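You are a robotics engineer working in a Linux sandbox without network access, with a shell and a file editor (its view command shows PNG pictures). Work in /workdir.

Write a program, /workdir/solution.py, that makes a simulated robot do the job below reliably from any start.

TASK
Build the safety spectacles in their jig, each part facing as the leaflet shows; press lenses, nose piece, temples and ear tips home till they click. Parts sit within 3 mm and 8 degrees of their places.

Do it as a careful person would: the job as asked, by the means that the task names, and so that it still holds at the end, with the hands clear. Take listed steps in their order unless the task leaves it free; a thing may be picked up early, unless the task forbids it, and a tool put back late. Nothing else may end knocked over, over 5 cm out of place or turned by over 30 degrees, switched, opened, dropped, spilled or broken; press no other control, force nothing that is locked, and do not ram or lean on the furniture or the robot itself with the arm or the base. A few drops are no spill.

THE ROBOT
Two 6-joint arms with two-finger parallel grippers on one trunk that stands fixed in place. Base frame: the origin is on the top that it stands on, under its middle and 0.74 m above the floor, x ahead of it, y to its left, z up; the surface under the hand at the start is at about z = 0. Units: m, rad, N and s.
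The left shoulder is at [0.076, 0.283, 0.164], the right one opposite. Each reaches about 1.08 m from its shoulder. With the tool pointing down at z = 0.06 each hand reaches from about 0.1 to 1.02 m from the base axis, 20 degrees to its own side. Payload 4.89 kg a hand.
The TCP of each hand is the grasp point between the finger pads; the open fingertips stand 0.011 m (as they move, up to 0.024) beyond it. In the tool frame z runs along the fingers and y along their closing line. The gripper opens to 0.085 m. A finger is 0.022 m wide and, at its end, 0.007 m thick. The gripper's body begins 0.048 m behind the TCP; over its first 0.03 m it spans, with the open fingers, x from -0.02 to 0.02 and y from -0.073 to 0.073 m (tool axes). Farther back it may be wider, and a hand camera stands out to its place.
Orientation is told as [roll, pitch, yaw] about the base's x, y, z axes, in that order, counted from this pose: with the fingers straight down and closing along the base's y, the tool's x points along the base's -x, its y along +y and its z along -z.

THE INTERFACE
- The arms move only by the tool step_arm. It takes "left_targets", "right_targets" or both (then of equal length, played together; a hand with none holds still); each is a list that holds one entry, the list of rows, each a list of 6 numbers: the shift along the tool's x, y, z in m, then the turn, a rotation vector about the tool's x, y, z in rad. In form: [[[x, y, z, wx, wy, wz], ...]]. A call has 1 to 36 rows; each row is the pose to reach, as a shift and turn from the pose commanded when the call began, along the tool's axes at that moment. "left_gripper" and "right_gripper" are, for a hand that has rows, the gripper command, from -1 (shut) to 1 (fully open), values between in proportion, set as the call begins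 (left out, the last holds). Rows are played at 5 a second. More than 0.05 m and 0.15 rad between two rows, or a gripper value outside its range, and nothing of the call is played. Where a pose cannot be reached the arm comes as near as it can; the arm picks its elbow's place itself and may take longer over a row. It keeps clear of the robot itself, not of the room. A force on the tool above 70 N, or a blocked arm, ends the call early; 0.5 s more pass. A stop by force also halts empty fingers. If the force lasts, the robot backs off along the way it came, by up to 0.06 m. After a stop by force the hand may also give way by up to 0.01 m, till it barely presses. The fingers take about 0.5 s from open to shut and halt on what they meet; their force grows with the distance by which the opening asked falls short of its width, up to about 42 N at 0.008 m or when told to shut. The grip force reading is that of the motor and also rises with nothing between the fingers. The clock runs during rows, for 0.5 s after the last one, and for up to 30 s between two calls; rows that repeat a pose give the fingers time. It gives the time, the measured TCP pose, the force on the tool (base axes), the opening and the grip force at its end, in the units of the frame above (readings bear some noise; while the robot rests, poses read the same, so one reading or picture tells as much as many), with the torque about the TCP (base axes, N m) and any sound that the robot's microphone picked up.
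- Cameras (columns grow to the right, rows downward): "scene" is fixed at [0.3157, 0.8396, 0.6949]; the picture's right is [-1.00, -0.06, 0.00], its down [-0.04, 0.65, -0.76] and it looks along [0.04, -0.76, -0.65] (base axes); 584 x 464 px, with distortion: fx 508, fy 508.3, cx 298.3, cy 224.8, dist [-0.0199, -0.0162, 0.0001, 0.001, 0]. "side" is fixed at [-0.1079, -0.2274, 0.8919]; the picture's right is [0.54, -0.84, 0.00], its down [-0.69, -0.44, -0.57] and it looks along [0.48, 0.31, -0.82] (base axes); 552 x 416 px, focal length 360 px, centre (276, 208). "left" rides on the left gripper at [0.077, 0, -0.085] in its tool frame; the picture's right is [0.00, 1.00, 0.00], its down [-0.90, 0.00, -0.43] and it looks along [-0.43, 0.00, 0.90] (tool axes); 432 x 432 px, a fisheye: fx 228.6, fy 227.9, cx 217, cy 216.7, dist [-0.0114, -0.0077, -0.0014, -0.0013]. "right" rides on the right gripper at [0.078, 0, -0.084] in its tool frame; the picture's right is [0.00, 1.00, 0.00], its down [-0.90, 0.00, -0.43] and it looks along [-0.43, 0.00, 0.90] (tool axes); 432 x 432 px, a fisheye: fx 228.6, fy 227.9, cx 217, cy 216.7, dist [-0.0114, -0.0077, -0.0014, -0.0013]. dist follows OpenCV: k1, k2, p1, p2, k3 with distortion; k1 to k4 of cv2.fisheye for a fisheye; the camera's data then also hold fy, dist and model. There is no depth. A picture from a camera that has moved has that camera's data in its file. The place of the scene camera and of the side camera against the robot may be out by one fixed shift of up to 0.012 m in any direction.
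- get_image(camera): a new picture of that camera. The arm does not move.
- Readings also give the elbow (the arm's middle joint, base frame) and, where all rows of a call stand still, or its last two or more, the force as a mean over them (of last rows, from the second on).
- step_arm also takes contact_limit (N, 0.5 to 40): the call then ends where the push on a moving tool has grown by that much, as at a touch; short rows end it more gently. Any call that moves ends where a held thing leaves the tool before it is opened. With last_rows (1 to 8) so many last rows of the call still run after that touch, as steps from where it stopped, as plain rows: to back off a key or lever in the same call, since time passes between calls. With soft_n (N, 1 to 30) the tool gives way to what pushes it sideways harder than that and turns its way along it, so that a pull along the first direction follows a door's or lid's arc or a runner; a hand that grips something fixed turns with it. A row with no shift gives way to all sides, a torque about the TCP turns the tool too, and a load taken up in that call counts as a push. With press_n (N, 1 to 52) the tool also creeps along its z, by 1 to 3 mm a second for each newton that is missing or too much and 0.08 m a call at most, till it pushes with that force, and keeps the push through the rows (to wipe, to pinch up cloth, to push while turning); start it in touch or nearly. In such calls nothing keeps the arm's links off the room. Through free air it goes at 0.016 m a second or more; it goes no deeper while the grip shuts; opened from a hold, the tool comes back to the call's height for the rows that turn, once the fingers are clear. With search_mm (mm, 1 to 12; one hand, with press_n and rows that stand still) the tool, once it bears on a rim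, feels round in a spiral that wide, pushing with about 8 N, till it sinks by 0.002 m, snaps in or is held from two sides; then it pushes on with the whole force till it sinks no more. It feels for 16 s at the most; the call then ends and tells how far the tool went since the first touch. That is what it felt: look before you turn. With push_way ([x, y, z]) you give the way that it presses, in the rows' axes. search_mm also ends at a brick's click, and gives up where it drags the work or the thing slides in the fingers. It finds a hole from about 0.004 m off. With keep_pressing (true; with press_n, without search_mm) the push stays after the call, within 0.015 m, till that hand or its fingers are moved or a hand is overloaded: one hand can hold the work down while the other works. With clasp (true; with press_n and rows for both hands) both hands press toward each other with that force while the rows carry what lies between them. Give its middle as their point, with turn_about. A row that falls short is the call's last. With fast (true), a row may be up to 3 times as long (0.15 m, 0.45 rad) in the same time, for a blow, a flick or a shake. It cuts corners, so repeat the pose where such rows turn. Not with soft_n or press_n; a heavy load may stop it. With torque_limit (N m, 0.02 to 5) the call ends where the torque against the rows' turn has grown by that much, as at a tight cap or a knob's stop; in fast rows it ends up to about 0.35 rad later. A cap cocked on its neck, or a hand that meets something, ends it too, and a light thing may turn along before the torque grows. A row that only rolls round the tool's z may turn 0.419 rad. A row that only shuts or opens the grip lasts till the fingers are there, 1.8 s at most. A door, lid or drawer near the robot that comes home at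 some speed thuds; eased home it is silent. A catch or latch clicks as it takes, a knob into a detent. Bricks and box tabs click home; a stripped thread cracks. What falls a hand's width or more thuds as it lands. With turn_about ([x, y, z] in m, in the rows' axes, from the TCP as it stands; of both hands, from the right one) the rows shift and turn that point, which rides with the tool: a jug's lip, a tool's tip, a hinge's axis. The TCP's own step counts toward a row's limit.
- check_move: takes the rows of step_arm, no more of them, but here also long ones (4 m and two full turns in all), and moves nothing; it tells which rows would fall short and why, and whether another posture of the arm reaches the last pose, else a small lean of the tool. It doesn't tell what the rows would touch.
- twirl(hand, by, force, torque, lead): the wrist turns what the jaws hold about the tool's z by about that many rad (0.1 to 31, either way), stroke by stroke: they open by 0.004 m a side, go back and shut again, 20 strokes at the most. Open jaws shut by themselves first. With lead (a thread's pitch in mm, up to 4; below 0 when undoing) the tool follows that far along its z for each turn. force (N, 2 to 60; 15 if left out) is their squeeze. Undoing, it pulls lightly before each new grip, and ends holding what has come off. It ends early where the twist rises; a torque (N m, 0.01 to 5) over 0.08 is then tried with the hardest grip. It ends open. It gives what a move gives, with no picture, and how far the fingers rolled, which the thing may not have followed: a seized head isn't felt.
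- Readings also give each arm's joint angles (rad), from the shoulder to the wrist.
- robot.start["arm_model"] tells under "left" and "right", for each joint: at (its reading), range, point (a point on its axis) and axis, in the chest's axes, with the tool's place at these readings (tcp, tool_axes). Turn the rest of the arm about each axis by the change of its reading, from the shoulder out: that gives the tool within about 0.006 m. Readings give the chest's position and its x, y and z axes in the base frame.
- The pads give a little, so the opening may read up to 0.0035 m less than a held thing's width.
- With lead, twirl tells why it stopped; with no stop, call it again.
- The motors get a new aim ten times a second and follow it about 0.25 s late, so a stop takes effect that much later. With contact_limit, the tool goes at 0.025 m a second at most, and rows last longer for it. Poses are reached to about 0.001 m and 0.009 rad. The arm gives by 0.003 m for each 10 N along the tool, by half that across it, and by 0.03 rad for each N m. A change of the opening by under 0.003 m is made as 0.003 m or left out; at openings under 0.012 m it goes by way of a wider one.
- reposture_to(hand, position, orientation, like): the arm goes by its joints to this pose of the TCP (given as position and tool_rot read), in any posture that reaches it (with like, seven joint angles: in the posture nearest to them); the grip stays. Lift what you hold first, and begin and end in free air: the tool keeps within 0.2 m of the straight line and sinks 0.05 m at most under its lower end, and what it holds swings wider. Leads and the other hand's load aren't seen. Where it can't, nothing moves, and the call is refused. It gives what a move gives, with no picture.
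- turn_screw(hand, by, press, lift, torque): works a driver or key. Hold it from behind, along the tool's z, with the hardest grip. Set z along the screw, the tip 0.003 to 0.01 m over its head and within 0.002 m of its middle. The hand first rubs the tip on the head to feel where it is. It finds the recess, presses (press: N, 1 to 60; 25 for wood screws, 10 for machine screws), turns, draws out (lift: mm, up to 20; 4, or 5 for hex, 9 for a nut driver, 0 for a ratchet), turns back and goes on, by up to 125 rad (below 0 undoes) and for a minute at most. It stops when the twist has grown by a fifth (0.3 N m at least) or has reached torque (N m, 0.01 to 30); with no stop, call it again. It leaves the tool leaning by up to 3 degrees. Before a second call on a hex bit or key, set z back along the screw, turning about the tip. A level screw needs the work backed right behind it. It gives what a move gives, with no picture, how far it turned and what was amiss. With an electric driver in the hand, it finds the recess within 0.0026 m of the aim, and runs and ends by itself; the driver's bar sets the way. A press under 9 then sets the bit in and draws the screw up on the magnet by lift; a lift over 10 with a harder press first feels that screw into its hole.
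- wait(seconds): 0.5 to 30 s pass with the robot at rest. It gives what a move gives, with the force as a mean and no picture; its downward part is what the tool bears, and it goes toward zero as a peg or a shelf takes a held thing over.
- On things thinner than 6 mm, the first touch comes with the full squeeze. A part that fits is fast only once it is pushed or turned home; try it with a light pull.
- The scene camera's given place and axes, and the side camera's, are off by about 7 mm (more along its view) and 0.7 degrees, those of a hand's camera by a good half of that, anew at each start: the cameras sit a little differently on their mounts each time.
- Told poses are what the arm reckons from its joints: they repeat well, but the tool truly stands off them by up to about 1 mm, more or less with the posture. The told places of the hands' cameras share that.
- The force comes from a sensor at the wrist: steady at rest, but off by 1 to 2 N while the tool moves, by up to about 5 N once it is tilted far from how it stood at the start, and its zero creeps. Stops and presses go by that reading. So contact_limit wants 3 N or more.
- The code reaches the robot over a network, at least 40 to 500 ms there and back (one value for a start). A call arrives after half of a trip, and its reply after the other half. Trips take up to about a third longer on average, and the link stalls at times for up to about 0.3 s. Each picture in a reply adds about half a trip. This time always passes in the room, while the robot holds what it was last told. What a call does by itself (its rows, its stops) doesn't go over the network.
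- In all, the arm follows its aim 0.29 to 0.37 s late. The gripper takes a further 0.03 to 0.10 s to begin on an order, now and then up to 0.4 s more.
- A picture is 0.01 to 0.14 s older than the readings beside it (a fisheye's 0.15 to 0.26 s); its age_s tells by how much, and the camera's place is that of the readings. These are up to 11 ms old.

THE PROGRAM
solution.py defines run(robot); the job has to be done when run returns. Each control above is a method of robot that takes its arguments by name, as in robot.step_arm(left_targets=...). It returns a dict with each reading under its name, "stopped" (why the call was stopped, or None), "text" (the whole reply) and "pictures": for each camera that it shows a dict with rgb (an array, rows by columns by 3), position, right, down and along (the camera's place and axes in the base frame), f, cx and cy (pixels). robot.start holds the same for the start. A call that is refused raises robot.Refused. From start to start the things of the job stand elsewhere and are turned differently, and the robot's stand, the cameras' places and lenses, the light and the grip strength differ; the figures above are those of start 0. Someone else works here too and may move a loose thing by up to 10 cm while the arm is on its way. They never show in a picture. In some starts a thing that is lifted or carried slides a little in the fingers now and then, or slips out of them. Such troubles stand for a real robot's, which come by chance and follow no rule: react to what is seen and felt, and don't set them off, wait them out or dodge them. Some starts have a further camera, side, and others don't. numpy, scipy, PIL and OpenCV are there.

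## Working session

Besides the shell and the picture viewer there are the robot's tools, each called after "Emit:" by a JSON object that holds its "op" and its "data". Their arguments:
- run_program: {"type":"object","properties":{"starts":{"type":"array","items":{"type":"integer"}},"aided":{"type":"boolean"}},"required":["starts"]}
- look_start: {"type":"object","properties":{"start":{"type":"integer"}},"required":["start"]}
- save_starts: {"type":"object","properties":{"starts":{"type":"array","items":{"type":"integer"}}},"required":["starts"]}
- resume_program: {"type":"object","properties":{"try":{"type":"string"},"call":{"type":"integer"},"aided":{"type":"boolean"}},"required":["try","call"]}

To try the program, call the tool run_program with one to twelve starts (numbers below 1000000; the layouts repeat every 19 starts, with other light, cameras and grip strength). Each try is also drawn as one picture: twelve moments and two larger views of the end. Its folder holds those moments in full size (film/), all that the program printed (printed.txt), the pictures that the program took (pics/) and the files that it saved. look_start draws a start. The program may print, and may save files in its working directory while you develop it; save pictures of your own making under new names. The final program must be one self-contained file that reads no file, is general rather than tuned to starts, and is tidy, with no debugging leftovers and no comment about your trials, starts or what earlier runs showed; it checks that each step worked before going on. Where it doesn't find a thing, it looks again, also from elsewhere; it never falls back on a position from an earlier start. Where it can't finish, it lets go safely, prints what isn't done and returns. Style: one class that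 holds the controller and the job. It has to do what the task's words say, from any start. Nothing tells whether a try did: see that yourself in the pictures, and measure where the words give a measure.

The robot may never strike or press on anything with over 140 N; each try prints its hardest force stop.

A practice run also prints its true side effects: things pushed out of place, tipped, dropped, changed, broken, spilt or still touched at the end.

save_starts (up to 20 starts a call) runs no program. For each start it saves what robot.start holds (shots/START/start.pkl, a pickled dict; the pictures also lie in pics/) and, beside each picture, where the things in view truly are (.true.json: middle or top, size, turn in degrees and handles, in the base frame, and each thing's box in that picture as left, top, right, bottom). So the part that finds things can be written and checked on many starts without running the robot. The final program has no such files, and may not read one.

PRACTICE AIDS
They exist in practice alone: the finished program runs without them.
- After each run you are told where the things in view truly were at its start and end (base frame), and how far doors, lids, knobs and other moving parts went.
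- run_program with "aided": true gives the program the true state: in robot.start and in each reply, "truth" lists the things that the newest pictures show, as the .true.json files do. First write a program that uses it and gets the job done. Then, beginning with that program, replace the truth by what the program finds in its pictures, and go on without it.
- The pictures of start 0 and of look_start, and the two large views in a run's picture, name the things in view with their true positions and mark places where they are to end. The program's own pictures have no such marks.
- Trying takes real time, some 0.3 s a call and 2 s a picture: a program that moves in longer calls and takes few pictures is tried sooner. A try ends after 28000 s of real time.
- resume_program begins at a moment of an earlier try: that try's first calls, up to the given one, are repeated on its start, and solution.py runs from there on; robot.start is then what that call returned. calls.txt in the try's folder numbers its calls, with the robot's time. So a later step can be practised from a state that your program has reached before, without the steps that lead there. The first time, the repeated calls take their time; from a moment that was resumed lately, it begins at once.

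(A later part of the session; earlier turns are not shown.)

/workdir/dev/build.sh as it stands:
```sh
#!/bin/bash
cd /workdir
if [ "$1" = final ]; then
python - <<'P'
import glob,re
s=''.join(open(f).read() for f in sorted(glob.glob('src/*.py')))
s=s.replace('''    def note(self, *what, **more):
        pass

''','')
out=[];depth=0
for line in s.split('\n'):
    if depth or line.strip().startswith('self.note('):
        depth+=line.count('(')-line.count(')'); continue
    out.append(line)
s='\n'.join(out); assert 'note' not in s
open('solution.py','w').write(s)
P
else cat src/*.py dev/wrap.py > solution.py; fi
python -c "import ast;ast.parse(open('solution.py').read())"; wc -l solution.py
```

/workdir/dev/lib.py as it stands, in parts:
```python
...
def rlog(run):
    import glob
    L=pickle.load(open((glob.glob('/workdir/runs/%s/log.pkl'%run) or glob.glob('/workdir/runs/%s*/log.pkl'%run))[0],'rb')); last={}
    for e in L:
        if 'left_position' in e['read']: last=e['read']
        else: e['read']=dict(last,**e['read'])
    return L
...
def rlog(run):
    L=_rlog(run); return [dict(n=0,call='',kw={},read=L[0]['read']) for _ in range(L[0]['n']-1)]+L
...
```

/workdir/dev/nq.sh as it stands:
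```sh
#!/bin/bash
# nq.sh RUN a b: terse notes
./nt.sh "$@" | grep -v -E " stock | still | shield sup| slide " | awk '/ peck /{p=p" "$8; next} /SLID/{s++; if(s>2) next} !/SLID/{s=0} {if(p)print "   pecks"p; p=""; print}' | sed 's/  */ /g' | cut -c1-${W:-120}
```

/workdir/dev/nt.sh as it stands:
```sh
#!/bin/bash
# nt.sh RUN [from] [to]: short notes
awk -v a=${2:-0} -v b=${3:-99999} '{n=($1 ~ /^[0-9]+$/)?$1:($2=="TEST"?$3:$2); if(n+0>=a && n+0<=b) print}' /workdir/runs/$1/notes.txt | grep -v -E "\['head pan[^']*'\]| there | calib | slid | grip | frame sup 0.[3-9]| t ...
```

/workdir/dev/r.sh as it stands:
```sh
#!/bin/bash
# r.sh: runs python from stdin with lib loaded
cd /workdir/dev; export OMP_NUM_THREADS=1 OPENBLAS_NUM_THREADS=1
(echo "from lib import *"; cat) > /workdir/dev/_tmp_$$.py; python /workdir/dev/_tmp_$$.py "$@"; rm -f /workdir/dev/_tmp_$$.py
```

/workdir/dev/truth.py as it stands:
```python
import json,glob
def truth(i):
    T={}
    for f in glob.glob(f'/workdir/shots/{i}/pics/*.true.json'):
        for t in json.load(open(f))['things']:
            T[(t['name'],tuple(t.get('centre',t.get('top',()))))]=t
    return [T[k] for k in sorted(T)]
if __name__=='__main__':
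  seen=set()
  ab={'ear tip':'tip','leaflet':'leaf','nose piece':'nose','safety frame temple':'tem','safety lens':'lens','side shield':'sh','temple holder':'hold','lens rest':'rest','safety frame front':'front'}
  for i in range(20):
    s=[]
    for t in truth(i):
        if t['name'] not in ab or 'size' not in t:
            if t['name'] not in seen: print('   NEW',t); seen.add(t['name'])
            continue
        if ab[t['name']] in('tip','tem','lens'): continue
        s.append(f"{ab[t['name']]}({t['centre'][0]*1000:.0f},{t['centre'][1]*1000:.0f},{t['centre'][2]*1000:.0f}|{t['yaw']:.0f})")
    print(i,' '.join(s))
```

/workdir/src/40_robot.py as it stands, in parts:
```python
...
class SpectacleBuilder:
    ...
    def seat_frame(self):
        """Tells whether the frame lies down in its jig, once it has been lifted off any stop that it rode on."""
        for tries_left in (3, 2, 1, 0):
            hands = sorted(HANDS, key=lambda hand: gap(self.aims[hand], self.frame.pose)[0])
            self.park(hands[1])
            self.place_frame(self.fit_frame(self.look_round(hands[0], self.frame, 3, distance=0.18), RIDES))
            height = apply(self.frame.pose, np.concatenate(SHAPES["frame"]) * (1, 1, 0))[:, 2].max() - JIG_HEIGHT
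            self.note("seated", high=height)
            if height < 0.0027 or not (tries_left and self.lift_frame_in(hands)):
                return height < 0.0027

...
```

```bash
cd /workdir/dev
export OMP_NUM_THREADS=1; STALE=False python resume.py 042_start183 366; sed -n '362,368p' ../runs/042_start183/calls.txt | cut -c1-110
```

```text
2136 solution.py
[('lens', True), ('lens', True), ('ear tip', False), ('ear tip', False), ('nose piece', True), ('temple', True), ('temple', True), ('side shield', False), ('side shield', False)]
362 794.3 s step_arm
363 794.7 s get_image
364 795.5 s check_move
365 800.6 s step_arm
366 803.9 s step_arm
367 804.3 s get_image
368 809.0 s check_move
```

```bash
cd /workdir/dev; export OMP_NUM_THREADS=1; python resume.py 042_start183 447
```

```text
2136 solution.py
[('lens', True), ('lens', True), ('ear tip', False), ('ear tip', False), ('nose piece', True), ('temple', True), ('temple', True), ('side shield', True), ('side shield', False)]
```

Emit:
{"op": "resume_program", "data": {"try": "042_start183", "call": 447, "aided": true}}

```text
start 183: the program ran to its end; ended at 1675 s after 327 calls; force stops 1, the hardest at 70 N; side effects: none; picture: runs/043_start183/film.png
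truly, at the start (base frame, m): side shield middle [0.26, -0.092, 0.025], turned -89.0 degrees; side shield middle [0.348, -0.179, 0.017], turned 129.0 degrees; nose piece middle [0.085, 0.027, 0.006], turned -96.0 degrees; safety lens middle [0.242, 0.27, 0.025], turned -101.0 degrees; safety frame temple middle [0.226, -0.167, 0.066], turned -96.0 degrees; ear tip middle [0.207, -0.285, 0.034], turned -96.0 degrees; safety lens middle [0.224, 0.182, 0.025], turned -101.0 degrees; safety frame temple middle [0.298, -0.174, 0.066], turned -96.0 degrees; ear tip middle [0.279, -0.293, 0.034], turned -96.0 degrees; sealed poly bag box middle [0.63, -0.52, 0.035], turned -93.0 degrees; leaflet middle [0.518, -0.088, 0.133], turned -90.0 degrees
truly, at the end (base frame, m): side shield middle [0.248, -0.066, 0.051], turned -92.0 degrees; side shield middle [0.248, 0.066, 0.051], turned -89.0 degrees; nose piece middle [0.251, 0.0, 0.035], turned -90.0 degrees; safety lens middle [0.25, 0.033, 0.031], turned -90.0 degrees; safety frame temple middle [0.259, -0.067, 0.088], turned -90.0 degrees; ear tip middle [0.256, 0.066, 0.157], turned -89.0 degrees; safety lens middle [0.25, -0.033, 0.031], turned -90.0 degrees; safety frame temple middle [0.259, 0.066, 0.088], turned -89.0 degrees; ear tip middle [0.256, -0.067, 0.157], turned -90.0 degrees; safety frame bench lamp switch middle [0.687, 0.653, 0.341], turned to 20.0 degrees (shut 0.0, open 20.0); sealed screw box middle [0.62, 0.524, 0.105], turned -86.0 degrees; steel test ball middle [0.362, 0.385, 0.012], turned -85.0 degrees; odds tin middle [0.362, 0.385, 0.009], turned -85.0 degrees; sealed screw box middle [0.62, 0.53, 0.035], turned -93.0 degrees; sealed poly bag box middle [0.63, -0.52, 0.035], turned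 -93.0 degrees
truly, parts that move: safety frame bench lamp switch turns from 0 (shut) to 20 (open) degrees: 20 at the start, 20 to 20 on the way, 20 at the end
the spectacles are built
END built 9 calls 774 sim 1675 real 659 cpu 52 moved498 moved498 moved498 moved498 moved498 moved498
```

```bash
cd /workdir/dev; ./build.sh; W=120 ./nq.sh 043_start183 | grep -v "MOVED" | head -14; echo 164; sed -n '/ 341 plan\|^ *341 plan/,+6p' ../runs/042_start164/notes.txt | cut -c1-130; echo 188; W=140 ./nt.sh 042_start188 325 440 | head -14 | cut -c1-140; echo 163; W=140 ./nq.sh 042_start163 230 325 | head
```

```text
2136 solution.py
 491 seated high 5.9 
 pecks 3.5
 pecks 5.2
 pecks 3.8
 pecks 4.6
 pecks 4.0
 pecks 5.3
 526 seated high 5.9 
 pecks 4.1
 pecks 5.3
 pecks 4.5
 pecks 4.0
 pecks 2.0
 pecks 4.1
164
 341 plan side shield right lean 0/0 w 2.3 open 16 cost 0.5 score 0.82  err [-2.0, -0.3, 0.3] y0 t0 
  345 there sup 0.86 n 72 moved [0.2, 0.2, -0.0, 4.3, 5.6, 0.6] err [-1.7, -0.2, 0.3] y0 t0 
  348 grip width 9.1 height -0.2 
  350 trouble #### the grip on the side shield missed 
384 stock ear  0.98 [-1.3, -0.5, -0.5] y0 t0 | ear  0.96 [-1.7, -0.1, -0.5] y0 t0 | side 0.67 [-2.5, -0.4, -0.4] y1 t3 | side 0.53
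397 stock ear  1.04 [-1.4, -0.2, -0.2] y0 t0 | ear  1.03 [-1.8, 0.1, -0.3] y0 t0 | side 0.68 [-2.3, -0.3, 0.4] y0 t1 | side 0.53 [
415 stock ear  1.04 [-1.4, -0.2, -0.2] y0 t0 | ear  1.03 [-1.8, 0.1, -0.3] y0 t0 | side 0.73 [-0.9, 1.1, -0.2] y0 t2 | side 0.68 [
188
   MOVED 325 side shield by 38 to [248, 66, 51]
  337 shield sup 1.00 n 0 moved [1.0, 0.1, 0.1, 0.3, -1.8, 5.2] err [0.5, 1.3, -0.3] y-1 t0 
 355 plan side shield right lean 0/0 w 9.1 open 23 cost -0.1 score 0.89  err [-1.1, 0.5, -0.1] y-1 t0 
  363 trouble #### the fingers met something by the side shield 
396 stock ear  0.95 [-1.4, 0.2, -0.4] y0 t0 | ear  0.94 [-1.5, -0.0, -0.4] y0 t0 | side 0.63 [-1.4, 0.6, -0.6] y2 t2 clutter 33
  406 seated high 0.9 
 421 plan side shield right lean 0/0 w 9.1 open 23 cost -0.1 score 0.86  err [-0.9, 0.1, 0.1] y-1 t0 
  433 held sup 0.72 n 91 moved [-0.7, 0.2, -0.7, -0.9, 0.2, 1.2] err [0.5, -0.0, -0.7] y0 t0 
  435 peck u 0.0 v 0.0 height 101.9 
  438 slide height 38.4 
   MOVED 439 side shield by 39 to [247, -66, 51]
163
 MOVED 239 sealed screw box by 70 to [620, 530, 35]
 252 plan temple right lean 0/0 w 3.9 open 18 cost -1.4 score 0.84 err [0.2, 1.1, 0.0] y0 t0 
 263 held sup 0.75 n 89 moved [0.3, 0.9, -0.0, 0.6, -2.5, 0.1] err [0.9, 1.2, -0.8] y0 t0 
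 pecks 0.9
 267 press push 19.1 sunk -1.4 snap
 293 plan side shield right lean 0/0 w 9.1 open 23 cost -1.1 score 0.91 err [-0.4, 0.9, 0.3] y0 t0 
 304 held sup 0.69 n 73 moved [0.3, 1.2, 0.2, -0.6, 0.4, 1.2] err [0.9, 0.7, -0.6] y0 t-1 
 MOVED 305 sealed screw box by 70 to [620, 524, 105]
 pecks 102.5
 MOVED 310 side shield by 38 to [247, 66, 51]
```

```bash
cd /workdir/dev; sed -i 's/for tries_left in (3, 2, 1, 0):/for tries_left in range(5, -1, -1):/' ../src/40_robot.py; ./build.sh; grep -n "tries_left" ../solution.py
```

```text
2136 solution.py
1699:        for tries_left in range(5, -1, -1):
1705:            if height < 0.0027 or not (tries_left and self.lift_frame_in(hands)):
```

Emit:
{"op": "run_program", "data": {"starts": [202,221,196,200,194,195,193,199,197,198,203,208], "aided": true}}

```text
start 202: the program ran to its end; ended at 1131 s after 591 calls; force stops 1, the hardest at 70 N; side effects: none; picture: runs/044_start202/film.png
truly, at the start (base frame, m): side shield middle [0.26, -0.092, 0.025], turned -89.0 degrees; side shield middle [0.348, -0.179, 0.017], turned 129.0 degrees; nose piece middle [0.085, 0.027, 0.006], turned -96.0 degrees; safety lens middle [0.242, 0.27, 0.025], turned -101.0 degrees; safety frame temple middle [0.226, -0.167, 0.066], turned -96.0 degrees; ear tip middle [0.207, -0.285, 0.034], turned -96.0 degrees; safety lens middle [0.224, 0.182, 0.025], turned -101.0 degrees; safety frame temple middle [0.298, -0.175, 0.066], turned -96.0 degrees; ear tip middle [0.279, -0.293, 0.034], turned -96.0 degrees; sealed poly bag box middle [0.63, -0.52, 0.035], turned -93.0 degrees; leaflet middle [0.518, -0.088, 0.133], turned -90.0 degrees; safety frame front middle [0.25, 0.0, 0.03], turned -90.0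 degrees; steel test ball middle [0.362, 0.385, 0.012], turned -85.0 degrees; odds tin middle [0.362, 0.385, 0.009], turned -85.0 degrees; temple holder middle [0.253, -0.23, 0.015], turned -96.0 degrees; sealed screw box middle [0.62, 0.524, 0.105], turned -86.0 degrees
truly, at the end (base frame, m): side shield middle [0.247, -0.067, 0.051], turned -91.0 degrees; side shield middle [0.248, 0.067, 0.051], turned -91.0 degrees; nose piece middle [0.251, 0.0, 0.035], turned -90.0 degrees; safety lens middle [0.25, 0.033, 0.031], turned -90.0 degrees; safety frame temple middle [0.259, -0.067, 0.088], turned -90.0 degrees; ear tip middle [0.255, 0.066, 0.157], turned -90.0 degrees; safety lens middle [0.25, -0.033, 0.031], turned -90.0 degrees; safety frame temple middle [0.259, 0.066, 0.088], turned -90.0 degrees; ear tip middle [0.255, -0.067, 0.157], turned -90.0 degrees; sealed screw box middle [0.62, 0.524, 0.105], turned -86.0 degrees; steel test ball middle [0.362, 0.385, 0.012], turned -85.0 degrees; odds tin middle [0.362, 0.385, 0.009], turned -85.0 degrees; sealed poly bag box middle [0.63, -0.52, 0.035], turned -93.0 degrees; sealed screw box middle [0.62, 0.53, 0.035], turned -93.0 degrees
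truly, parts that move: safety frame bench lamp switch turns from 0 (shut) to 20 (open) degrees: 20 at the start, 20 to 20 on the way, 20 at the end
the fingers met something by the side shield
the spectacles are built
END built 9 calls 591 sim 1131 real 1597 cpu 170 moved334 slid479 moved483

start 221: the program ran to its end; ended at 1041 s after 594 calls; force stops 0; side effects: none; picture: runs/044_start221/film.png
truly, at the start (base frame, m): side shield middle [0.26, -0.092, 0.025], turned -89.0 degrees; side shield middle [0.348, -0.179, 0.017], turned 129.0 degrees; nose piece middle [0.085, 0.027, 0.006], turned -96.0 degrees; safety lens middle [0.242, 0.27, 0.025], turned -101.0 degrees; safety frame temple middle [0.226, -0.167, 0.066], turned -96.0 degrees; ear tip middle [0.207, -0.285, 0.034], turned -96.0 degrees; safety lens middle [0.224, 0.182, 0.025], turned -101.0 degrees; safety frame temple middle [0.298, -0.174, 0.066], turned -96.0 degrees; ear tip middle [0.279, -0.293, 0.034], turned -96.0 degrees; leaflet middle [0.518, -0.088, 0.133], turned -90.0 degrees; sealed poly bag box middle [0.63, -0.52, 0.035], turned -93.0 degrees; temple holder middle [0.253, -0.23, 0.015], turned -96.0 degrees
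truly, at the end (base frame, m): side shield middle [0.248, -0.066, 0.051], turned -90.0 degrees; side shield middle [0.247, 0.066, 0.051], turned -87.0 degrees; nose piece middle [0.251, 0.0, 0.035], turned -89.0 degrees; safety lens middle [0.25, 0.033, 0.031], turned -89.0 degrees; safety frame temple middle [0.26, -0.066, 0.088], turned -90.0 degrees; ear tip middle [0.255, 0.067, 0.157], turned -90.0 degrees; safety lens middle [0.25, -0.033, 0.031], turned -89.0 degrees; safety frame temple middle [0.258, 0.067, 0.088], turned -89.0 degrees; ear tip middle [0.256, -0.066, 0.157], turned -90.0 degrees; sealed screw box middle [0.62, 0.524, 0.105], turned -86.0 degrees; steel test ball middle [0.362, 0.385, 0.012], turned -85.0 degrees; odds tin middle [0.362, 0.385, 0.009], turned -85.0 degrees; sealed screw box middle [0.62, 0.53, 0.035], turned -93.0 degrees; sealed poly bag box middle [0.63, -0.52, 0.035], turned -93.0 degrees
truly, parts that move: safety frame bench lamp switch turns from 0 (shut) to 20 (open) degrees: 20 at the start, 20 to 20 on the way, 20 at the end
the fingers met something by the side shield
the spectacles are built
END built 9 calls 594 sim 1041 real 1501 cpu 168 slid151 slid334 moved335 moved488

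start 196: the program ran to its end; ended at 1174 s after 668 calls; force stops 0; side effects: none; picture: runs/044_start196/film.png
truly, at the start (base frame, m): side shield middle [0.346, 0.04, 0.025], turned 167.0 degrees; side shield middle [0.462, -0.197, 0.004], turned 125.0 degrees; nose piece middle [0.45, 0.1, 0.006], turned -51.0 degrees; safety lens middle [0.266, 0.306, 0.025], turned -86.0 degrees; safety frame temple middle [0.299, -0.173, 0.066], turned -57.0 degrees; ear tip middle [0.359, -0.277, 0.034], turned -57.0 degrees; safety lens middle [0.272, 0.216, 0.025], turned -86.0 degrees; safety frame temple middle [0.359, -0.134, 0.066], turned -57.0 degrees; ear tip middle [0.419, -0.238, 0.034], turned -57.0 degrees; leaflet middle [0.595, 0.024, 0.133], turned -87.0 degrees; sealed poly bag box middle [0.68, -0.47, 0.035], turned -93.0 degrees; safety frame front middle [0.3, 0.05, 0.03], turned -90.0 degrees; temple holder middle [0.359, -0.205, 0.015], turned -57.0 degrees; lens rest middle [0.239, 0.258, 0.011], turned -86.0 degrees
truly, at the end (base frame, m): side shield middle [0.298, -0.017, 0.051], turned -90.0 degrees; side shield middle [0.298, 0.116, 0.051], turned -88.0 degrees; nose piece middle [0.301, 0.049, 0.035], turned -90.0 degrees; safety lens middle [0.3, 0.082, 0.031], turned -90.0 degrees; safety frame temple middle [0.309, -0.017, 0.088], turned -91.0 degrees; ear tip middle [0.305, -0.017, 0.157], turned -90.0 degrees; safety lens middle [0.3, 0.016, 0.031], turned -90.0 degrees; safety frame temple middle [0.309, 0.116, 0.088], turned -89.0 degrees; ear tip middle [0.305, 0.116, 0.157], turned -90.0 degrees; sealed screw box middle [0.67, 0.574, 0.105], turned -86.0 degrees; sealed poly bag box middle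 [0.68, -0.47, 0.035], turned -93.0 degrees
the side shield is not where it was seen
the spectacles are built
END built 9 calls 668 sim 1174 real 1661 cpu 201 moved336 moved485 moved566

start 200: the program ran to its end; ended at 956 s after 501 calls; force stops 0; side effects: none; picture: runs/044_start200/film.png
truly, at the start (base frame, m): side shield middle [0.333, -0.306, 0.017], turned 104.0 degrees; side shield middle [0.308, -0.073, 0.009], turned -93.0 degrees; nose piece middle [0.215, -0.006, 0.006], turned -7.0 degrees; safety lens middle [0.352, 0.311, 0.025], turned -91.0 degrees; safety frame temple middle [0.341, -0.113, 0.066], turned -91.0 degrees; ear tip middle [0.332, -0.233, 0.034], turned -91.0 degrees; safety lens middle [0.35, 0.221, 0.025], turned -91.0 degrees; safety frame temple middle [0.413, -0.114, 0.066], turned -91.0 degrees; ear tip middle [0.404, -0.234, 0.034], turned -91.0 degrees; sealed poly bag box middle [0.68, -0.47, 0.035], turned -93.0 degrees; leaflet middle [0.587, 0.034, 0.133], turned -88.0 degrees; safety frame front middle [0.3, 0.05, 0.03], turned -90.0 degrees; temple holder middle [0.372, -0.174, 0.015], turned -91.0 degrees; lens rest middle [0.321, 0.267, 0.011], turned -91.0 degrees
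truly, at the end (base frame, m): side shield middle [0.298, -0.017, 0.051], turned -89.0 degrees; side shield middle [0.298, 0.116, 0.051], turned -90.0 degrees; nose piece middle [0.301, 0.05, 0.035], turned -90.0 degrees; safety lens middle [0.3, 0.083, 0.031], turned -90.0 degrees; safety frame temple middle [0.309, -0.017, 0.088], turned -90.0 degrees; ear tip middle [0.306, -0.017, 0.157], turned -89.0 degrees; safety lens middle [0.3, 0.017, 0.031], turned -90.0 degrees; safety frame temple middle [0.309, 0.116, 0.088], turned -90.0 degrees; ear tip middle [0.305, 0.116, 0.157], turned -90.0 degrees; sealed screw box middle [0.67, 0.574, 0.105], turned -86.0 degrees; steel test ball middle [0.363, 0.408, 0.012], turned -75.0 degrees; odds tin middle [0.363, 0.408, 0.009], turned -75.0 degrees; sealed poly bag box middle [0.68, -0.47, 0.035], turned -93.0 degrees
truly, parts that move: safety frame bench lamp switch turns from 0 (shut) to 20 (open) degrees: 20 at the start, 20 to 20 on the way, 20 at the end
the spectacles are built
END built 9 calls 501 sim 955 real 1340 cpu 130 slid172 moved346 moved399

start 194: the program ran to its end; ended at 1190 s after 531 calls; force stops 0; side effects: none; picture: runs/044_start194/film.png
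truly, at the start (base frame, m): side shield middle [0.174, 0.228, 0.005], turned 139.0 degrees; side shield middle [0.266, -0.138, 0.017], turned 1.0 degrees; nose piece middle [0.42, 0.379, 0.006], turned 163.0 degrees; safety lens middle [0.259, 0.379, 0.025], turned -94.0 degrees; safety frame temple middle [0.131, -0.114, 0.066], turned -67.0 degrees; ear tip middle [0.173, -0.227, 0.034], turned -67.0 degrees; safety lens middle [0.252, 0.289, 0.025], turned -94.0 degrees; safety frame temple middle [0.197, -0.086, 0.066], turned -67.0 degrees; ear tip middle [0.239, -0.199, 0.034], turned -67.0 degrees; leaflet middle [0.532, 0.065, 0.133], turned -96.0 degrees; sealed screw box middle [0.57, 0.624, 0.105], turned -86.0 degrees; sealed screw box middle [0.57, 0.63, 0.035], turned -93.0 degrees; steel test ball middle [0.194, 0.492, 0.012], turned -75.0 degrees; odds tin middle [0.194, 0.492, 0.009], turned -75.0 degrees; lens rest middle [0.226, 0.336, 0.011], turned -94.0 degrees; safety frame front middle [0.2, 0.1, 0.03], turned -90.0 degrees
truly, at the end (base frame, m): side shield middle [0.199, 0.167, 0.051], turned -91.0 degrees; side shield middle [0.197, 0.034, 0.051], turned -91.0 degrees; nose piece middle [0.201, 0.1, 0.035], turned -91.0 degrees; safety lens middle [0.201, 0.133, 0.031], turned -91.0 degrees; safety frame temple middle [0.21, 0.166, 0.088], turned -91.0 degrees; ear tip middle [0.204, 0.033, 0.157], turned -91.0 degrees; safety lens middle [0.2, 0.067, 0.031], turned -91.0 degrees; safety frame temple middle [0.208, 0.033, 0.088], turned -91.0 degrees; ear tip middle [0.206, 0.166, 0.157], turned -91.0 degrees; sealed screw box middle [0.57, 0.624, 0.105], turned -86.0 degrees; sealed poly bag box middle [0.58, -0.42, 0.035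], turned -93.0 degrees
truly, parts that move: safety frame bench lamp switch turns from 0 (shut) to 20 (open) degrees: 20 at the start, 20 to 20 on the way, 20 at the end
the spectacles are built
END built 9 calls 531 sim 1189 real 1573 cpu 150 moved377 moved429

start 195: the program ran to its end; ended at 947 s after 514 calls; force stops 0; side effects: none; picture: runs/044_start195/film.png
truly, at the start (base frame, m): side shield middle [0.103, 0.067, 0.017], turned -160.0 degrees; side shield middle [0.272, 0.107, 0.005], turned 146.0 degrees; nose piece middle [0.316, 0.162, 0.006], turned -111.0 degrees; safety lens middle [0.235, 0.313, 0.025], turned -106.0 degrees; safety frame temple middle [0.142, -0.194, 0.066], turned -59.0 degrees; ear tip middle [0.197, -0.301, 0.034], turned -59.0 degrees; safety lens middle [0.21, 0.226, 0.025], turned -106.0 degrees; safety frame temple middle [0.204, -0.158, 0.066], turned -59.0 degrees; ear tip middle [0.259, -0.264, 0.034], turned -59.0 degrees; leaflet middle [0.501, -0.025, 0.133], turned -93.0 degrees; sealed poly bag box middle [0.58, -0.47, 0.035], turned -93.0 degrees; sealed screw box middle [0.57, 0.574, 0.105], turned -86.0 degrees; temple holder middle [0.2, -0.229, 0.015], turned -59.0 degrees; lens rest middle [0.193, 0.278, 0.011], turned -106.0 degrees; sealed screw box middle [0.57, 0.58, 0.035], turned -93.0 degrees
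truly, at the end (base frame, m): side shield middle [0.198, -0.016, 0.051], turned -93.0 degrees; side shield middle [0.198, 0.116, 0.051], turned -88.0 degrees; nose piece middle [0.201, 0.05, 0.035], turned -90.0 degrees; safety lens middle [0.2, 0.017, 0.031], turned -90.0 degrees; safety frame temple middle [0.209, 0.117, 0.088], turned -90.0 degrees; ear tip middle [0.206, -0.016, 0.157], turned -90.0 degrees; safety lens middle [0.2, 0.083, 0.031], turned -90.0 degrees; safety frame temple middle [0.209, -0.016, 0.088], turned -91.0 degrees; ear tip middle [0.205, 0.117, 0.157], turned -90.0 degrees; sealed screw box middle [0.57, 0.574, 0.105], turned -86.0 degrees; sealed poly bag box middle [0.58, -0.47, 0.035], turned -93.0 degrees; sealed screw box middle [0.57, 0.58, 0.035], turned -93.0 degrees
truly, parts that move: safety frame bench lamp switch turns from 0 (shut) to 20 (open) degrees: 20 at the start, 20 to 20 on the way, 20 at the end
the spectacles are built
END built 9 calls 514 sim 947 real 1398 cpu 135 moved354 moved404

start 193: the program ran to its end; ended at 867 s after 477 calls; force stops 0; side effects: none; picture: runs/044_start193/film.png
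truly, at the start (base frame, m): side shield middle [0.228, -0.349, 0.017], turned -124.0 degrees; side shield middle [0.396, -0.042, 0.017], turned -8.0 degrees; nose piece middle [0.196, 0.031, 0.006], turned 82.0 degrees; safety lens middle [0.224, 0.247, 0.025], turned -74.0 degrees; safety frame temple middle [0.346, -0.159, 0.066], turned -88.0 degrees; ear tip middle [0.345, -0.28, 0.034], turned -88.0 degrees; safety lens middle [0.249, 0.161, 0.025], turned -74.0 degrees; safety frame temple middle [0.418, -0.157, 0.066], turned -88.0 degrees; ear tip middle [0.416, -0.277, 0.034], turned -88.0 degrees; leaflet middle [0.619, 0.064, 0.133], turned -93.0 degrees; sealed poly bag box middle [0.68, -0.52, 0.035], turned -93.0 degrees; temple holder middle [0.382, -0.218, 0.015], turned -88.0 degrees; safety frame front middle [0.3, 0.0, 0.03], turned -90.0 degrees
truly, at the end (base frame, m): side shield middle [0.297, -0.067, 0.051], turned -91.0 degrees; side shield middle [0.299, 0.066, 0.051], turned -91.0 degrees; nose piece middle [0.301, 0.0, 0.035], turned -91.0 degrees; safety lens middle [0.3, 0.033, 0.031], turned -91.0 degrees; safety frame temple middle [0.308, -0.067, 0.088], turned -91.0 degrees; ear tip middle [0.305, -0.067, 0.157], turned -91.0 degrees; safety lens middle [0.3, -0.033, 0.031], turned -90.0 degrees; safety frame temple middle [0.31, 0.066, 0.088], turned -91.0 degrees; ear tip middle [0.306, 0.066, 0.157], turned -90.0 degrees; sealed screw box middle [0.67, 0.524, 0.105], turned -86.0 degrees; steel test ball middle [0.366, 0.384, 0.012], turned -118.0 degrees; odds tin middle [0.366, 0.384, 0.009], turned -118.0 degrees
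truly, parts that move: safety frame bench lamp switch turns from 0 (shut) to 20 (open) degrees: 20 at the start, 20 to 20 on the way, 20 at the end
the spectacles are built
END built 9 calls 477 sim 866 real 1301 cpu 131 slid94 moved321 moved371

start 199: the program ran to its end; ended at 817 s after 470 calls; force stops 0; side effects: none; picture: runs/044_start199/film.png
truly, at the start (base frame, m): side shield middle [0.383, 0.103, 0.017], turned 71.0 degrees; side shield middle [0.216, -0.307, 0.029], turned 111.0 degrees; nose piece middle [0.375, -0.101, 0.006], turned 78.0 degrees; safety lens middle [0.334, 0.267, 0.025], turned -86.0 degrees; safety frame temple middle [0.182, -0.225, 0.066], turned -52.0 degrees; ear tip middle [0.251, -0.323, 0.034], turned -52.0 degrees; safety lens middle [0.34, 0.177, 0.025], turned -86.0 degrees; safety frame temple middle [0.238, -0.181, 0.066], turned -52.0 degrees; ear tip middle [0.308, -0.279, 0.034], turned -52.0 degrees; leaflet middle [0.596, 0.0, 0.133], turned -88.0 degrees; safety frame front middle [0.3, 0.0, 0.03], turned -90.0 degrees; lens rest middle [0.307, 0.22, 0.011], turned -86.0 degrees; steel test ball middle [0.32, 0.391, 0.012], turned -76.0 degrees; temple holder middle [0.245, -0.252, 0.015], turned -52.0 degrees; odds tin middle [0.32, 0.391, 0.009], turned -76.0 degrees; sealed screw box middle [0.67, 0.524, 0.105], turned -86.0 degrees
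truly, at the end (base frame, m): side shield middle [0.297, 0.066, 0.051], turned -90.0 degrees; side shield middle [0.298, -0.067, 0.051], turned -90.0 degrees; nose piece middle [0.301, 0.0, 0.035], turned -90.0 degrees; safety lens middle [0.3, 0.033, 0.031], turned -90.0 degrees; safety frame temple middle [0.309, 0.066, 0.088], turned -90.0 degrees; ear tip middle [0.306, -0.067, 0.157], turned -90.0 degrees; safety lens middle [0.3, -0.033, 0.031], turned -90.0 degrees; safety frame temple middle [0.309, -0.067, 0.088], turned -90.0 degrees; ear tip middle [0.305, 0.066, 0.157], turned -91.0 degrees; sealed screw box middle [0.67, 0.524, 0.105], turned -86.0 degrees; steel test ball middle [0.32, 0.391, 0.012], turned -76.0 degrees; odds tin middle [0.32, 0.391, 0.009], turned -76.0 degrees
truly, parts that move: safety frame bench lamp switch turns from 0 (shut) to 20 (open) degrees: 20 at the start, 20 to 20 on the way, 20 at the end
the spectacles are built
END built 9 calls 470 sim 816 real 1146 cpu 121 moved317 moved369

start 197: the program ran to its end; ended at 1157 s after 589 calls; force stops 0; side effects: none; picture: runs/044_start197/film.png
truly, at the start (base frame, m): side shield middle [0.414, -0.177, 0.017], turned 6.0 degrees; side shield middle [0.401, 0.03, 0.017], turned 31.0 degrees; nose piece middle [0.175, 0.252, 0.011], turned 147.0 degrees; safety lens middle [0.299, 0.359, 0.025], turned -109.0 degrees; safety frame temple middle [0.274, -0.082, 0.066], turned -104.0 degrees; ear tip middle [0.239, -0.197, 0.034], turned -104.0 degrees; safety lens middle [0.27, 0.274, 0.025], turned -109.0 degrees; safety frame temple middle [0.344, -0.099, 0.066], turned -104.0 degrees; ear tip middle [0.308, -0.214, 0.034], turned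 -104.0 degrees; leaflet middle [0.555, 0.092, 0.133], turned -89.0 degrees; steel test ball middle [0.404, 0.345, 0.012], turned -78.0 degrees; odds tin middle [0.404, 0.345, 0.009], turned -78.0 degrees; lens rest middle [0.257, 0.326, 0.011], turned -109.0 degrees; sealed poly bag box middle [0.68, -0.42, 0.035], turned -93.0 degrees; safety frame front middle [0.3, 0.1, 0.03], turned -90.0 degrees; temple holder middle [0.291, -0.148, 0.015], turned -104.0 degrees
truly, at the end (base frame, m): side shield middle [0.297, 0.033, 0.051], turned -89.0 degrees; side shield middle [0.299, 0.166, 0.051], turned -90.0 degrees; nose piece middle [0.301, 0.1, 0.035], turned -90.0 degrees; safety lens middle [0.3, 0.133, 0.031], turned -91.0 degrees; safety frame temple middle [0.31, 0.166, 0.088], turned -90.0 degrees; ear tip middle [0.306, 0.166, 0.157], turned -90.0 degrees; safety lens middle [0.3, 0.067, 0.031], turned -90.0 degrees; safety frame temple middle [0.308, 0.033, 0.088], turned -90.0 degrees; ear tip middle [0.305, 0.033, 0.157], turned -91.0 degrees; steel test ball middle [0.404, 0.345, 0.012], turned -78.0 degrees; odds tin middle [0.404, 0.345, 0.009], turned -78.0 degrees; sealed screw box middle [0.67, 0.624, 0.105], turned -86.0 degrees; sealed poly bag box middle [0.68, -0.42, 0.035], turned -93.0 degrees
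truly, parts that move: safety frame bench lamp switch turns from 0 (shut) to 20 (open) degrees: 20 at the start, 20 to 20 on the way, 20 at the end
the side shield slipped out of the fingers
the spectacles are built
END built 9 calls 589 sim 1156 real 1513 cpu 143 slid131 slid331 moved439 slid482 moved489

start 198: the program ran to its end; ended at 941 s after 482 calls; force stops 1, the hardest at 70 N; side effects: none; picture: runs/044_start198/film.png
truly, at the start (base frame, m): side shield middle [0.314, -0.061, 0.017], turned 134.0 degrees; side shield middle [0.193, 0.095, 0.022], turned 51.0 degrees; nose piece middle [0.14, -0.02, 0.006], turned 20.0 degrees; safety lens middle [0.334, 0.314, 0.025], turned -82.0 degrees; safety frame temple middle [0.125, -0.148, 0.066], turned -90.0 degrees; ear tip middle [0.118, -0.268, 0.034], turned -90.0 degrees; safety lens middle [0.346, 0.225, 0.025], turned -82.0 degrees; safety frame temple middle [0.197, -0.148, 0.066], turned -90.0 degrees; ear tip middle [0.19, -0.268, 0.034], turned -90.0 degrees; leaflet middle [0.524, 0.09, 0.133], turned -90.0 degrees; sealed poly bag box middle [0.63, -0.47, 0.035], turned -93.0 degrees; safety frame front middle [0.25, 0.05, 0.03], turned -90.0 degrees; lens rest middle [0.311, 0.266, 0.011], turned -82.0 degrees
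truly, at the end (base frame, m): side shield middle [0.247, -0.017, 0.051], turned -91.0 degrees; side shield middle [0.248, 0.116, 0.051], turned -91.0 degrees; nose piece middle [0.25, 0.05, 0.035], turned -91.0 degrees; safety lens middle [0.25, 0.083, 0.031], turned -90.0 degrees; safety frame temple middle [0.259, 0.116, 0.088], turned -91.0 degrees; ear tip middle [0.255, 0.116, 0.157], turned -90.0 degrees; safety lens middle [0.25, 0.017, 0.031], turned -90.0 degrees; safety frame temple middle [0.258, -0.017, 0.088], turned -90.0 degrees; ear tip middle [0.255, -0.017, 0.157], turned -90.0 degrees; sealed screw box middle [0.62, 0.574, 0.105], turned -86.0 degrees; sealed poly bag box middle [0.63, -0.47, 0.035], turned -93.0 degrees
truly, parts that move: safety frame bench lamp switch turns from 0 (shut) to 20 (open) degrees: 20 at the start, 20 to 20 on the way, 20 at the end
the spectacles are built
END built 9 calls 482 sim 940 real 1399 cpu 133 moved327 moved382

start 203: the program ran to its end; ended at 943 s after 482 calls; force stops 0; side effects: none; picture: runs/044_start203/film.png
truly, at the start (base frame, m): side shield middle [0.216, -0.1, 0.029], turned -48.0 degrees; side shield middle [0.425, -0.059, 0.017], turned 38.0 degrees; nose piece middle [0.187, 0.104, 0.006], turned 134.0 degrees; safety lens middle [0.349, 0.348, 0.025], turned -95.0 degrees; safety frame temple middle [0.213, -0.047, 0.066], turned -124.0 degrees; ear tip middle [0.141, -0.143, 0.034], turned -124.0 degrees; safety lens middle [0.341, 0.258, 0.025], turned -95.0 degrees; safety frame temple middle [0.273, -0.087, 0.066], turned -124.0 degrees; ear tip middle [0.201, -0.183, 0.034], turned -124.0 degrees; leaflet middle [0.61, 0.066, 0.133],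 turned -88.0 degrees; lens rest middle [0.315, 0.305, 0.011], turned -95.0 degrees; safety frame front middle [0.3, 0.1, 0.03], turned -90.0 degrees; sealed poly bag box middle [0.68, -0.42, 0.035], turned -93.0 degrees; steel test ball middle [0.338, 0.492, 0.012], turned -64.0 degrees; odds tin middle [0.338, 0.492, 0.009], turned -64.0 degrees
truly, at the end (base frame, m): side shield middle [0.298, 0.034, 0.051], turned -90.0 degrees; side shield middle [0.298, 0.166, 0.051], turned -89.0 degrees; nose piece middle [0.301, 0.1, 0.035], turned -91.0 degrees; safety lens middle [0.301, 0.133, 0.031], turned -90.0 degrees; safety frame temple middle [0.31, 0.167, 0.088], turned -90.0 degrees; ear tip middle [0.306, 0.167, 0.157], turned -91.0 degrees; safety lens middle [0.3, 0.067, 0.031], turned -90.0 degrees; safety frame temple middle [0.309, 0.034, 0.088], turned -90.0 degrees; ear tip middle [0.305, 0.034, 0.157], turned -90.0 degrees; sealed screw box middle [0.67, 0.624, 0.105], turned -86.0 degrees; steel test ball middle [0.338, 0.492, 0.012], turned -64.0 degrees; sealed poly bag box middle [0.68, -0.42, 0.035], turned -93.0 degrees; odds tin middle [0.338, 0.492, 0.009], turned -64.0 degrees; lens rest middle [0.315, 0.305, 0.011], turned -95.0 degrees
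truly, parts that move: safety frame bench lamp switch turns from 0 (shut) to 20 (open) degrees: 20 at the start, 20 to 20 on the way, 20 at the end
the spectacles are built
END built 9 calls 482 sim 942 real 1326 cpu 131 moved325 moved376

start 208: the program ran to its end; ended at 1041 s after 489 calls; force stops 0; side effects: none; picture: runs/044_start208/film.png
truly, at the start (base frame, m): side shield middle [0.396, -0.222, 0.029], turned 4.0 degrees; side shield middle [0.225, -0.152, 0.017], turned -38.0 degrees; nose piece middle [0.401, -0.019, 0.006], turned 43.0 degrees; safety lens middle [0.243, 0.259, 0.025], turned -101.0 degrees; safety frame temple middle [0.307, -0.194, 0.066], turned -81.0 degrees; ear tip middle [0.319, -0.314, 0.034], turned -81.0 degrees; safety lens middle [0.226, 0.171, 0.025], turned -101.0 degrees; safety frame temple middle [0.378, -0.183, 0.066], turned -81.0 degrees; ear tip middle [0.39, -0.303, 0.034], turned -81.0 degrees; leaflet middle [0.597, 0.097, 0.133], turned -100.0 degrees; sealed poly bag box middle [0.68, -0.52, 0.035], turned -93.0 degrees; safety frame front middle [0.3, 0.0, 0.03], turned -90.0 degrees; temple holder middle [0.348, -0.249, 0.015], turned -81.0 degrees; steel test ball middle [0.399, 0.315, 0.012], turned -118.0 degrees; odds tin middle [0.399, 0.315, 0.009], turned -118.0 degrees
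truly, at the end (base frame, m): side shield middle [0.297, -0.066, 0.051], turned -90.0 degrees; side shield middle [0.299, 0.067, 0.051], turned -92.0 degrees; nose piece middle [0.301, 0.0, 0.035], turned -91.0 degrees; safety lens middle [0.3, 0.033, 0.031], turned -91.0 degrees; safety frame temple middle [0.309, -0.066, 0.088], turned -90.0 degrees; ear tip middle [0.305, -0.066, 0.157], turned -90.0 degrees; safety lens middle [0.3, -0.033, 0.031], turned -91.0 degrees; safety frame temple middle [0.31, 0.067, 0.088], turned -91.0 degrees; ear tip middle [0.306, 0.067, 0.157], turned -89.0 degrees; sealed screw box middle [0.67, 0.524, 0.105], turned -86.0 degrees; steel test ball middle [0.399, 0.315, 0.012], turned -118.0 degrees; odds tin middle [0.399, 0.315, 0.009], turned -118.0 degrees
truly, parts that move: safety frame bench lamp switch turns from 0 (shut) to 20 (open) degrees: 20 at the start, 20 to 20 on the way, 20 at the end
the spectacles are built
END built 9 calls 489 sim 1041 real 1444 cpu 128 moved341 moved388
```

```bash
cd /workdir/dev; for r in 044_start202 044_start221 042_start188; do echo $r; grep -B4 "met something" ../runs/$r/notes.txt | cut -c1-140; done; echo 196; W=130 ./nq.sh 044_start196 335 560 | head -12;  ./r.sh <<'E'
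import re
for run in ('044_start202','044_start221','042_start188'):
    n=int([l for l in open('/workdir/runs/%s/notes.txt'%run) if 'met something' in l][0].split()[0]); L=rlog(run); print(run)
    for e in L:
        if n-4<=e['n']<=n and e['call']=='step_arm':
            r=e['read']; h='left' if 'left_targets' in e['kw'] else 'right'
            print(e['n'],h[0],len(e['kw'][h+'_targets'][0]),np.round(np.array(e['kw'][h+'_targets'][0][-1][:3])*1000,1).tolist(),np.round(np.array(r[h+'_position'])*1000,1).tolist(),np.round(np.degrees(r[h+'_tool_rot'])).astype(int).tolist(),np.round(r[h+'_contact_force'],1).tolist(),(r['stopped'] or '')[:130])
E
```

```text
044_start202
   MOVED 334 side shield by 39 to [247, 67, 51]
  349 shield sup 1.00 n 0 moved [0.5, -0.5, 0.9, 1.6, 0.1, -15.8] err [0.1, 0.6, 0.1] y0 t0 
 365 plan side shield right lean 30/30 w 15.4 open 29 cost 5.3 score 0.89 VIA TABLE err [-0.5, 1.2, 0.1] y0 t0 
  369 there sup 1.00 n 60 moved [0.0, 0.3, 0.0, -4.8, 1.3, 6.1] err [-0.5, 1.5, 0.2] y0 t0 
  371 trouble #### the fingers met something by the side shield 
044_start221
   MOVED 335 side shield by 40 to [247, 66, 51]
  350 shield sup 0.95 n 0 moved [-0.2, 0.0, 0.6, -0.1, 2.4, 68.9] err [-1.5, 0.9, 0.1] y1 t0 
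 371 plan side shield left lean 30/30 w 15.4 open 29 cost 5.2 score 0.89 VIA TABLE err [-0.9, 1.3, 0.0] y-1 t0 
  375 there sup 0.84 n 51 moved [-0.1, 0.2, 0.0, 0.1, -0.7, 12.0] err [-1.0, 1.4, 0.0] y0 t0 
  377 trouble #### the fingers met something by the side shield 
042_start188
   MOVED 325 side shield by 38 to [248, 66, 51]
  337 shield sup 1.00 n 0 moved [1.0, 0.1, 0.1, 0.3, -1.8, 5.2] err [0.5, 1.3, -0.3] y-1 t0 
 355 plan side shield right lean 0/0 w 9.1 open 23 cost -0.1 score 0.89  err [-1.1, 0.5, -0.1] y-1 t0 
  360 there sup 0.85 n 72 moved [-0.1, -0.4, 0.1, 3.9, 3.5, 7.8] err [-1.3, 0.1, 0.0] y-1 t0 
  363 trouble #### the fingers met something by the side shield 
196
 MOVED 336 side shield by 82 to [426, 36, 4]
 351 trouble #### the side shield is not where it was seen 
 423 seated high 0.2 
 438 plan side shield left lean 31/59 w 15.4 open 29 cost 7.0 score 0.93 VIA TABLE err [0.8, -1.3, -0.2] y9 t1 
 468 plan side shield left lean 0/0 w 9.1 open 23 cost -1.1 score 0.93 err [0.6, -0.4, -0.1] y0 t0 
 479 held sup 0.64 n 71 moved [0.7, -0.9, 0.4, 1.4, -0.6, -1.0] err [1.1, -0.4, -1.1] y0 t-3 
 pecks 101.5
 MOVED 485 side shield by 41 to [297, 115, 51]
 517 plan side shield left lean 30/30 w 15.4 open 29 cost 6.1 score 0.81 VIA TABLE err [0.0, -0.5, -0.6] y0 t0 
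 549 plan side shield left lean 0/0 w 9.1 open 23 cost -1.2 score 0.96 err [-0.1, 0.2, -0.1] y0 t0 
 560 held sup 0.69 n 71 moved [0.5, -0.8, 0.2, 0.9, -0.2, -1.4] err [1.0, -1.0, -0.4] y0 t1 
044_start202
367 r 20 [21.6, 1.0, -14.0] [265.9, -103.6, 231.1] [25, 17, -21] [-1.1, 0.1, 1.4] 
368 r 15 [-49.9, -66.4, 119.8] [271.2, -115.0, 86.0] [0, 30, -90] [-0.7, 0.0, 1.4] 
370 r 13 [-20.9, 0.3, 39.2] [271.2, -113.9, 55.1] [0, 30, -89] [-0.7, -0.4, 0.6] stopped in row 11 (right hand): the force on the tool changed by as much as was asked; the commanded pose now lies on the row's li
371 r 7 [22.5, -0.1, -39.0] [271.1, -114.1, 99.5] [0, 30, -89] [-0.2, 0.1, 0.7] 
044_start221
373 l 20 [-53.3, 14.0, -72.7] [270.7, -113.5, 202.4] [0, 30, -90] [-0.8, 0.0, -0.3] 
374 l 5 [-58.9, 0.0, 101.5] [270.7, -113.5, 85.0] [0, 30, -89] [-0.7, -0.8, 1.0] 
376 l 12 [-21.8, 0.2, 37.4] [271.1, -113.5, 54.4] [0, 30, -89] [-0.5, -0.5, -0.4] stopped in row 10 (left hand): the force on the tool changed by as much as was asked; the commanded pose now lies on the row's lin
377 l 7 [22.4, 0.1, -39.0] [270.8, -113.5, 99.4] [0, 30, -89] [-0.7, -0.5, -0.2] 
042_start188
359 r 6 [-0.5, 2.1, -0.0] [352.9, -201.9, 77.1] [0, 0, -127] [0.0, 0.5, 0.3] 
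361 r 12 [0.1, -0.0, 42.1] [353.0, -202.0, 35.3] [0, 0, -127] [0.1, 0.6, 0.9] 
362 r 4 [-0.0, -0.0, 2.0] [353.2, -202.0, 35.1] [0, 0, -127] [0.3, 0.5, 1.0] stopped in row 3 (right hand): the force on the tool changed by as much as was asked; the commanded pose now lies on the row's lin
363 r 7 [0.1, 0.0, -45.0] [352.7, -202.2, 79.7] [0, 0, -127] [-0.3, 0.2, -0.2] 
```

```bash
cd /workdir/dev; for r in 044_start202 044_start221; do W=130 ./nq.sh $r 380 480 | grep plan; done; ./r.sh <<'E'
L=rlog('044_start196')
for e in L:
    if 322<=e['n']<=340:
        r=e['read']
        if e['call']=='get_image': print(e['n'],'img',e['where'][-3:])
        if e['call']=='step_arm':
            h='left' if 'left_targets' in e['kw'] else 'right'
            print(e['n'],h[0],len(e['kw'][h+'_targets'][0]),np.round(np.array(r[h+'_position'])*1000).tolist(),np.round(np.degrees(r[h+'_tool_rot'])).astype(int).tolist(),'w%.0f'%(r[h+'_width']*1000),[(np.round(np.array(x['centre'])*1000).astype(int).tolist(),x['yaw'],x['tilt']) for x in r.get('truth') or [] if x['name']=='side shield'],[l for l in r['text'].split('\n') if 'heard' in l])
E
```

```text
 435 plan side shield left lean 30/30 w 15.4 open 29 cost 5.2 score 0.88 VIA TABLE err [0.0, 1.2, -0.1] y0 t0 
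 466 plan side shield left lean 0/0 w 9.1 open 23 cost -1.2 score 0.87 err [0.2, 0.2, -0.1] y0 t0 
 436 plan side shield right lean 30/30 w 15.4 open 29 cost 5.3 score 0.87 VIA TABLE err [-1.5, 1.5, 0.1] y0 t0 
 471 plan side shield left lean 0/0 w 9.1 open 23 cost -1.2 score 0.90 err [0.1, 0.6, -0.1] y1 t0 
322 r 3 [458.0, -192.0, 75.0] [8, 1, 34] w16 [([346, 40, 25], 167.0, 0), ([463, -198, 48], 135.0, 92)] []
324 r 20 [433.0, -77.0, 74.0] [0, 1, -110] w16 [([346, 40, 25], 167.0, 0), ([422, -74, 49], 64.0, 91)] []
325 r 5 [430.0, -65.0, 60.0] [0, 0, -125] w16 [([346, 40, 25], 167.0, 0), ([420, -60, 35], 15.0, 91)] []
326 r 6 [430.0, -65.0, 34.0] [0, 0, -125] w16 [([346, 40, 25], 167.0, 0), ([420, -60, 9], 15.0, 91)] []
327 r 13 [431.0, -65.0, 30.0] [0, 0, -125] w16 [([346, 40, 25], 167.0, 0), ([420, -60, 5], 15.0, 91)] []
328 r 3 [431.0, -65.0, 30.0] [0, 0, -125] w22 [([346, 40, 25], 167.0, 0), ([420, -60, 5], -28.0, 90)] []
329 r 7 [430.0, -65.0, 75.0] [0, 0, -125] w22 [([346, 40, 25], 167.0, 0), ([420, -60, 5], -28.0, 90)] []
331 r 20 [455.0, -256.0, 420.0] [0, 0, -52] w22 [([346, 40, 25], 167.0, 0), ([420, -60, 5], -28.0, 90)] []
332 r 11 [471.0, -399.0, 420.0] [0, 0, 0] w22 [([346, 40, 25], 167.0, 0), ([420, -60, 5], -28.0, 90)] []
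333 l 3 [470.0, 400.0, 419.0] [0, 0, 0] w85 [([346, 40, 25], 167.0, 0), ([420, -60, 5], -28.0, 90)] []
335 l 20 [442.0, -97.0, 80.0] [0, 5, -60] w85 [([346, 40, 25], 167.0, 0), ([420, -60, 5], -28.0, 90)] []
336 l 3 [442.0, -97.0, 39.0] [0, 5, -60] w85 [([346, 40, 25], 167.0, 0), ([426, 36, 4], -28.0, 90)] []
337 img ['examine', 'look_round', 'look']
339 l 20 [420.0, -58.0, 57.0] [15, -24, 86] w85 [([346, 40, 25], 167.0, 0), ([426, 36, 4], -28.0, 90)] []
340 l 6 [415.0, -50.0, 57.0] [0, -33, 120] w85 [([346, 40, 25], 167.0, 0), ([426, 36, 4], -28.0, 90)] []
```

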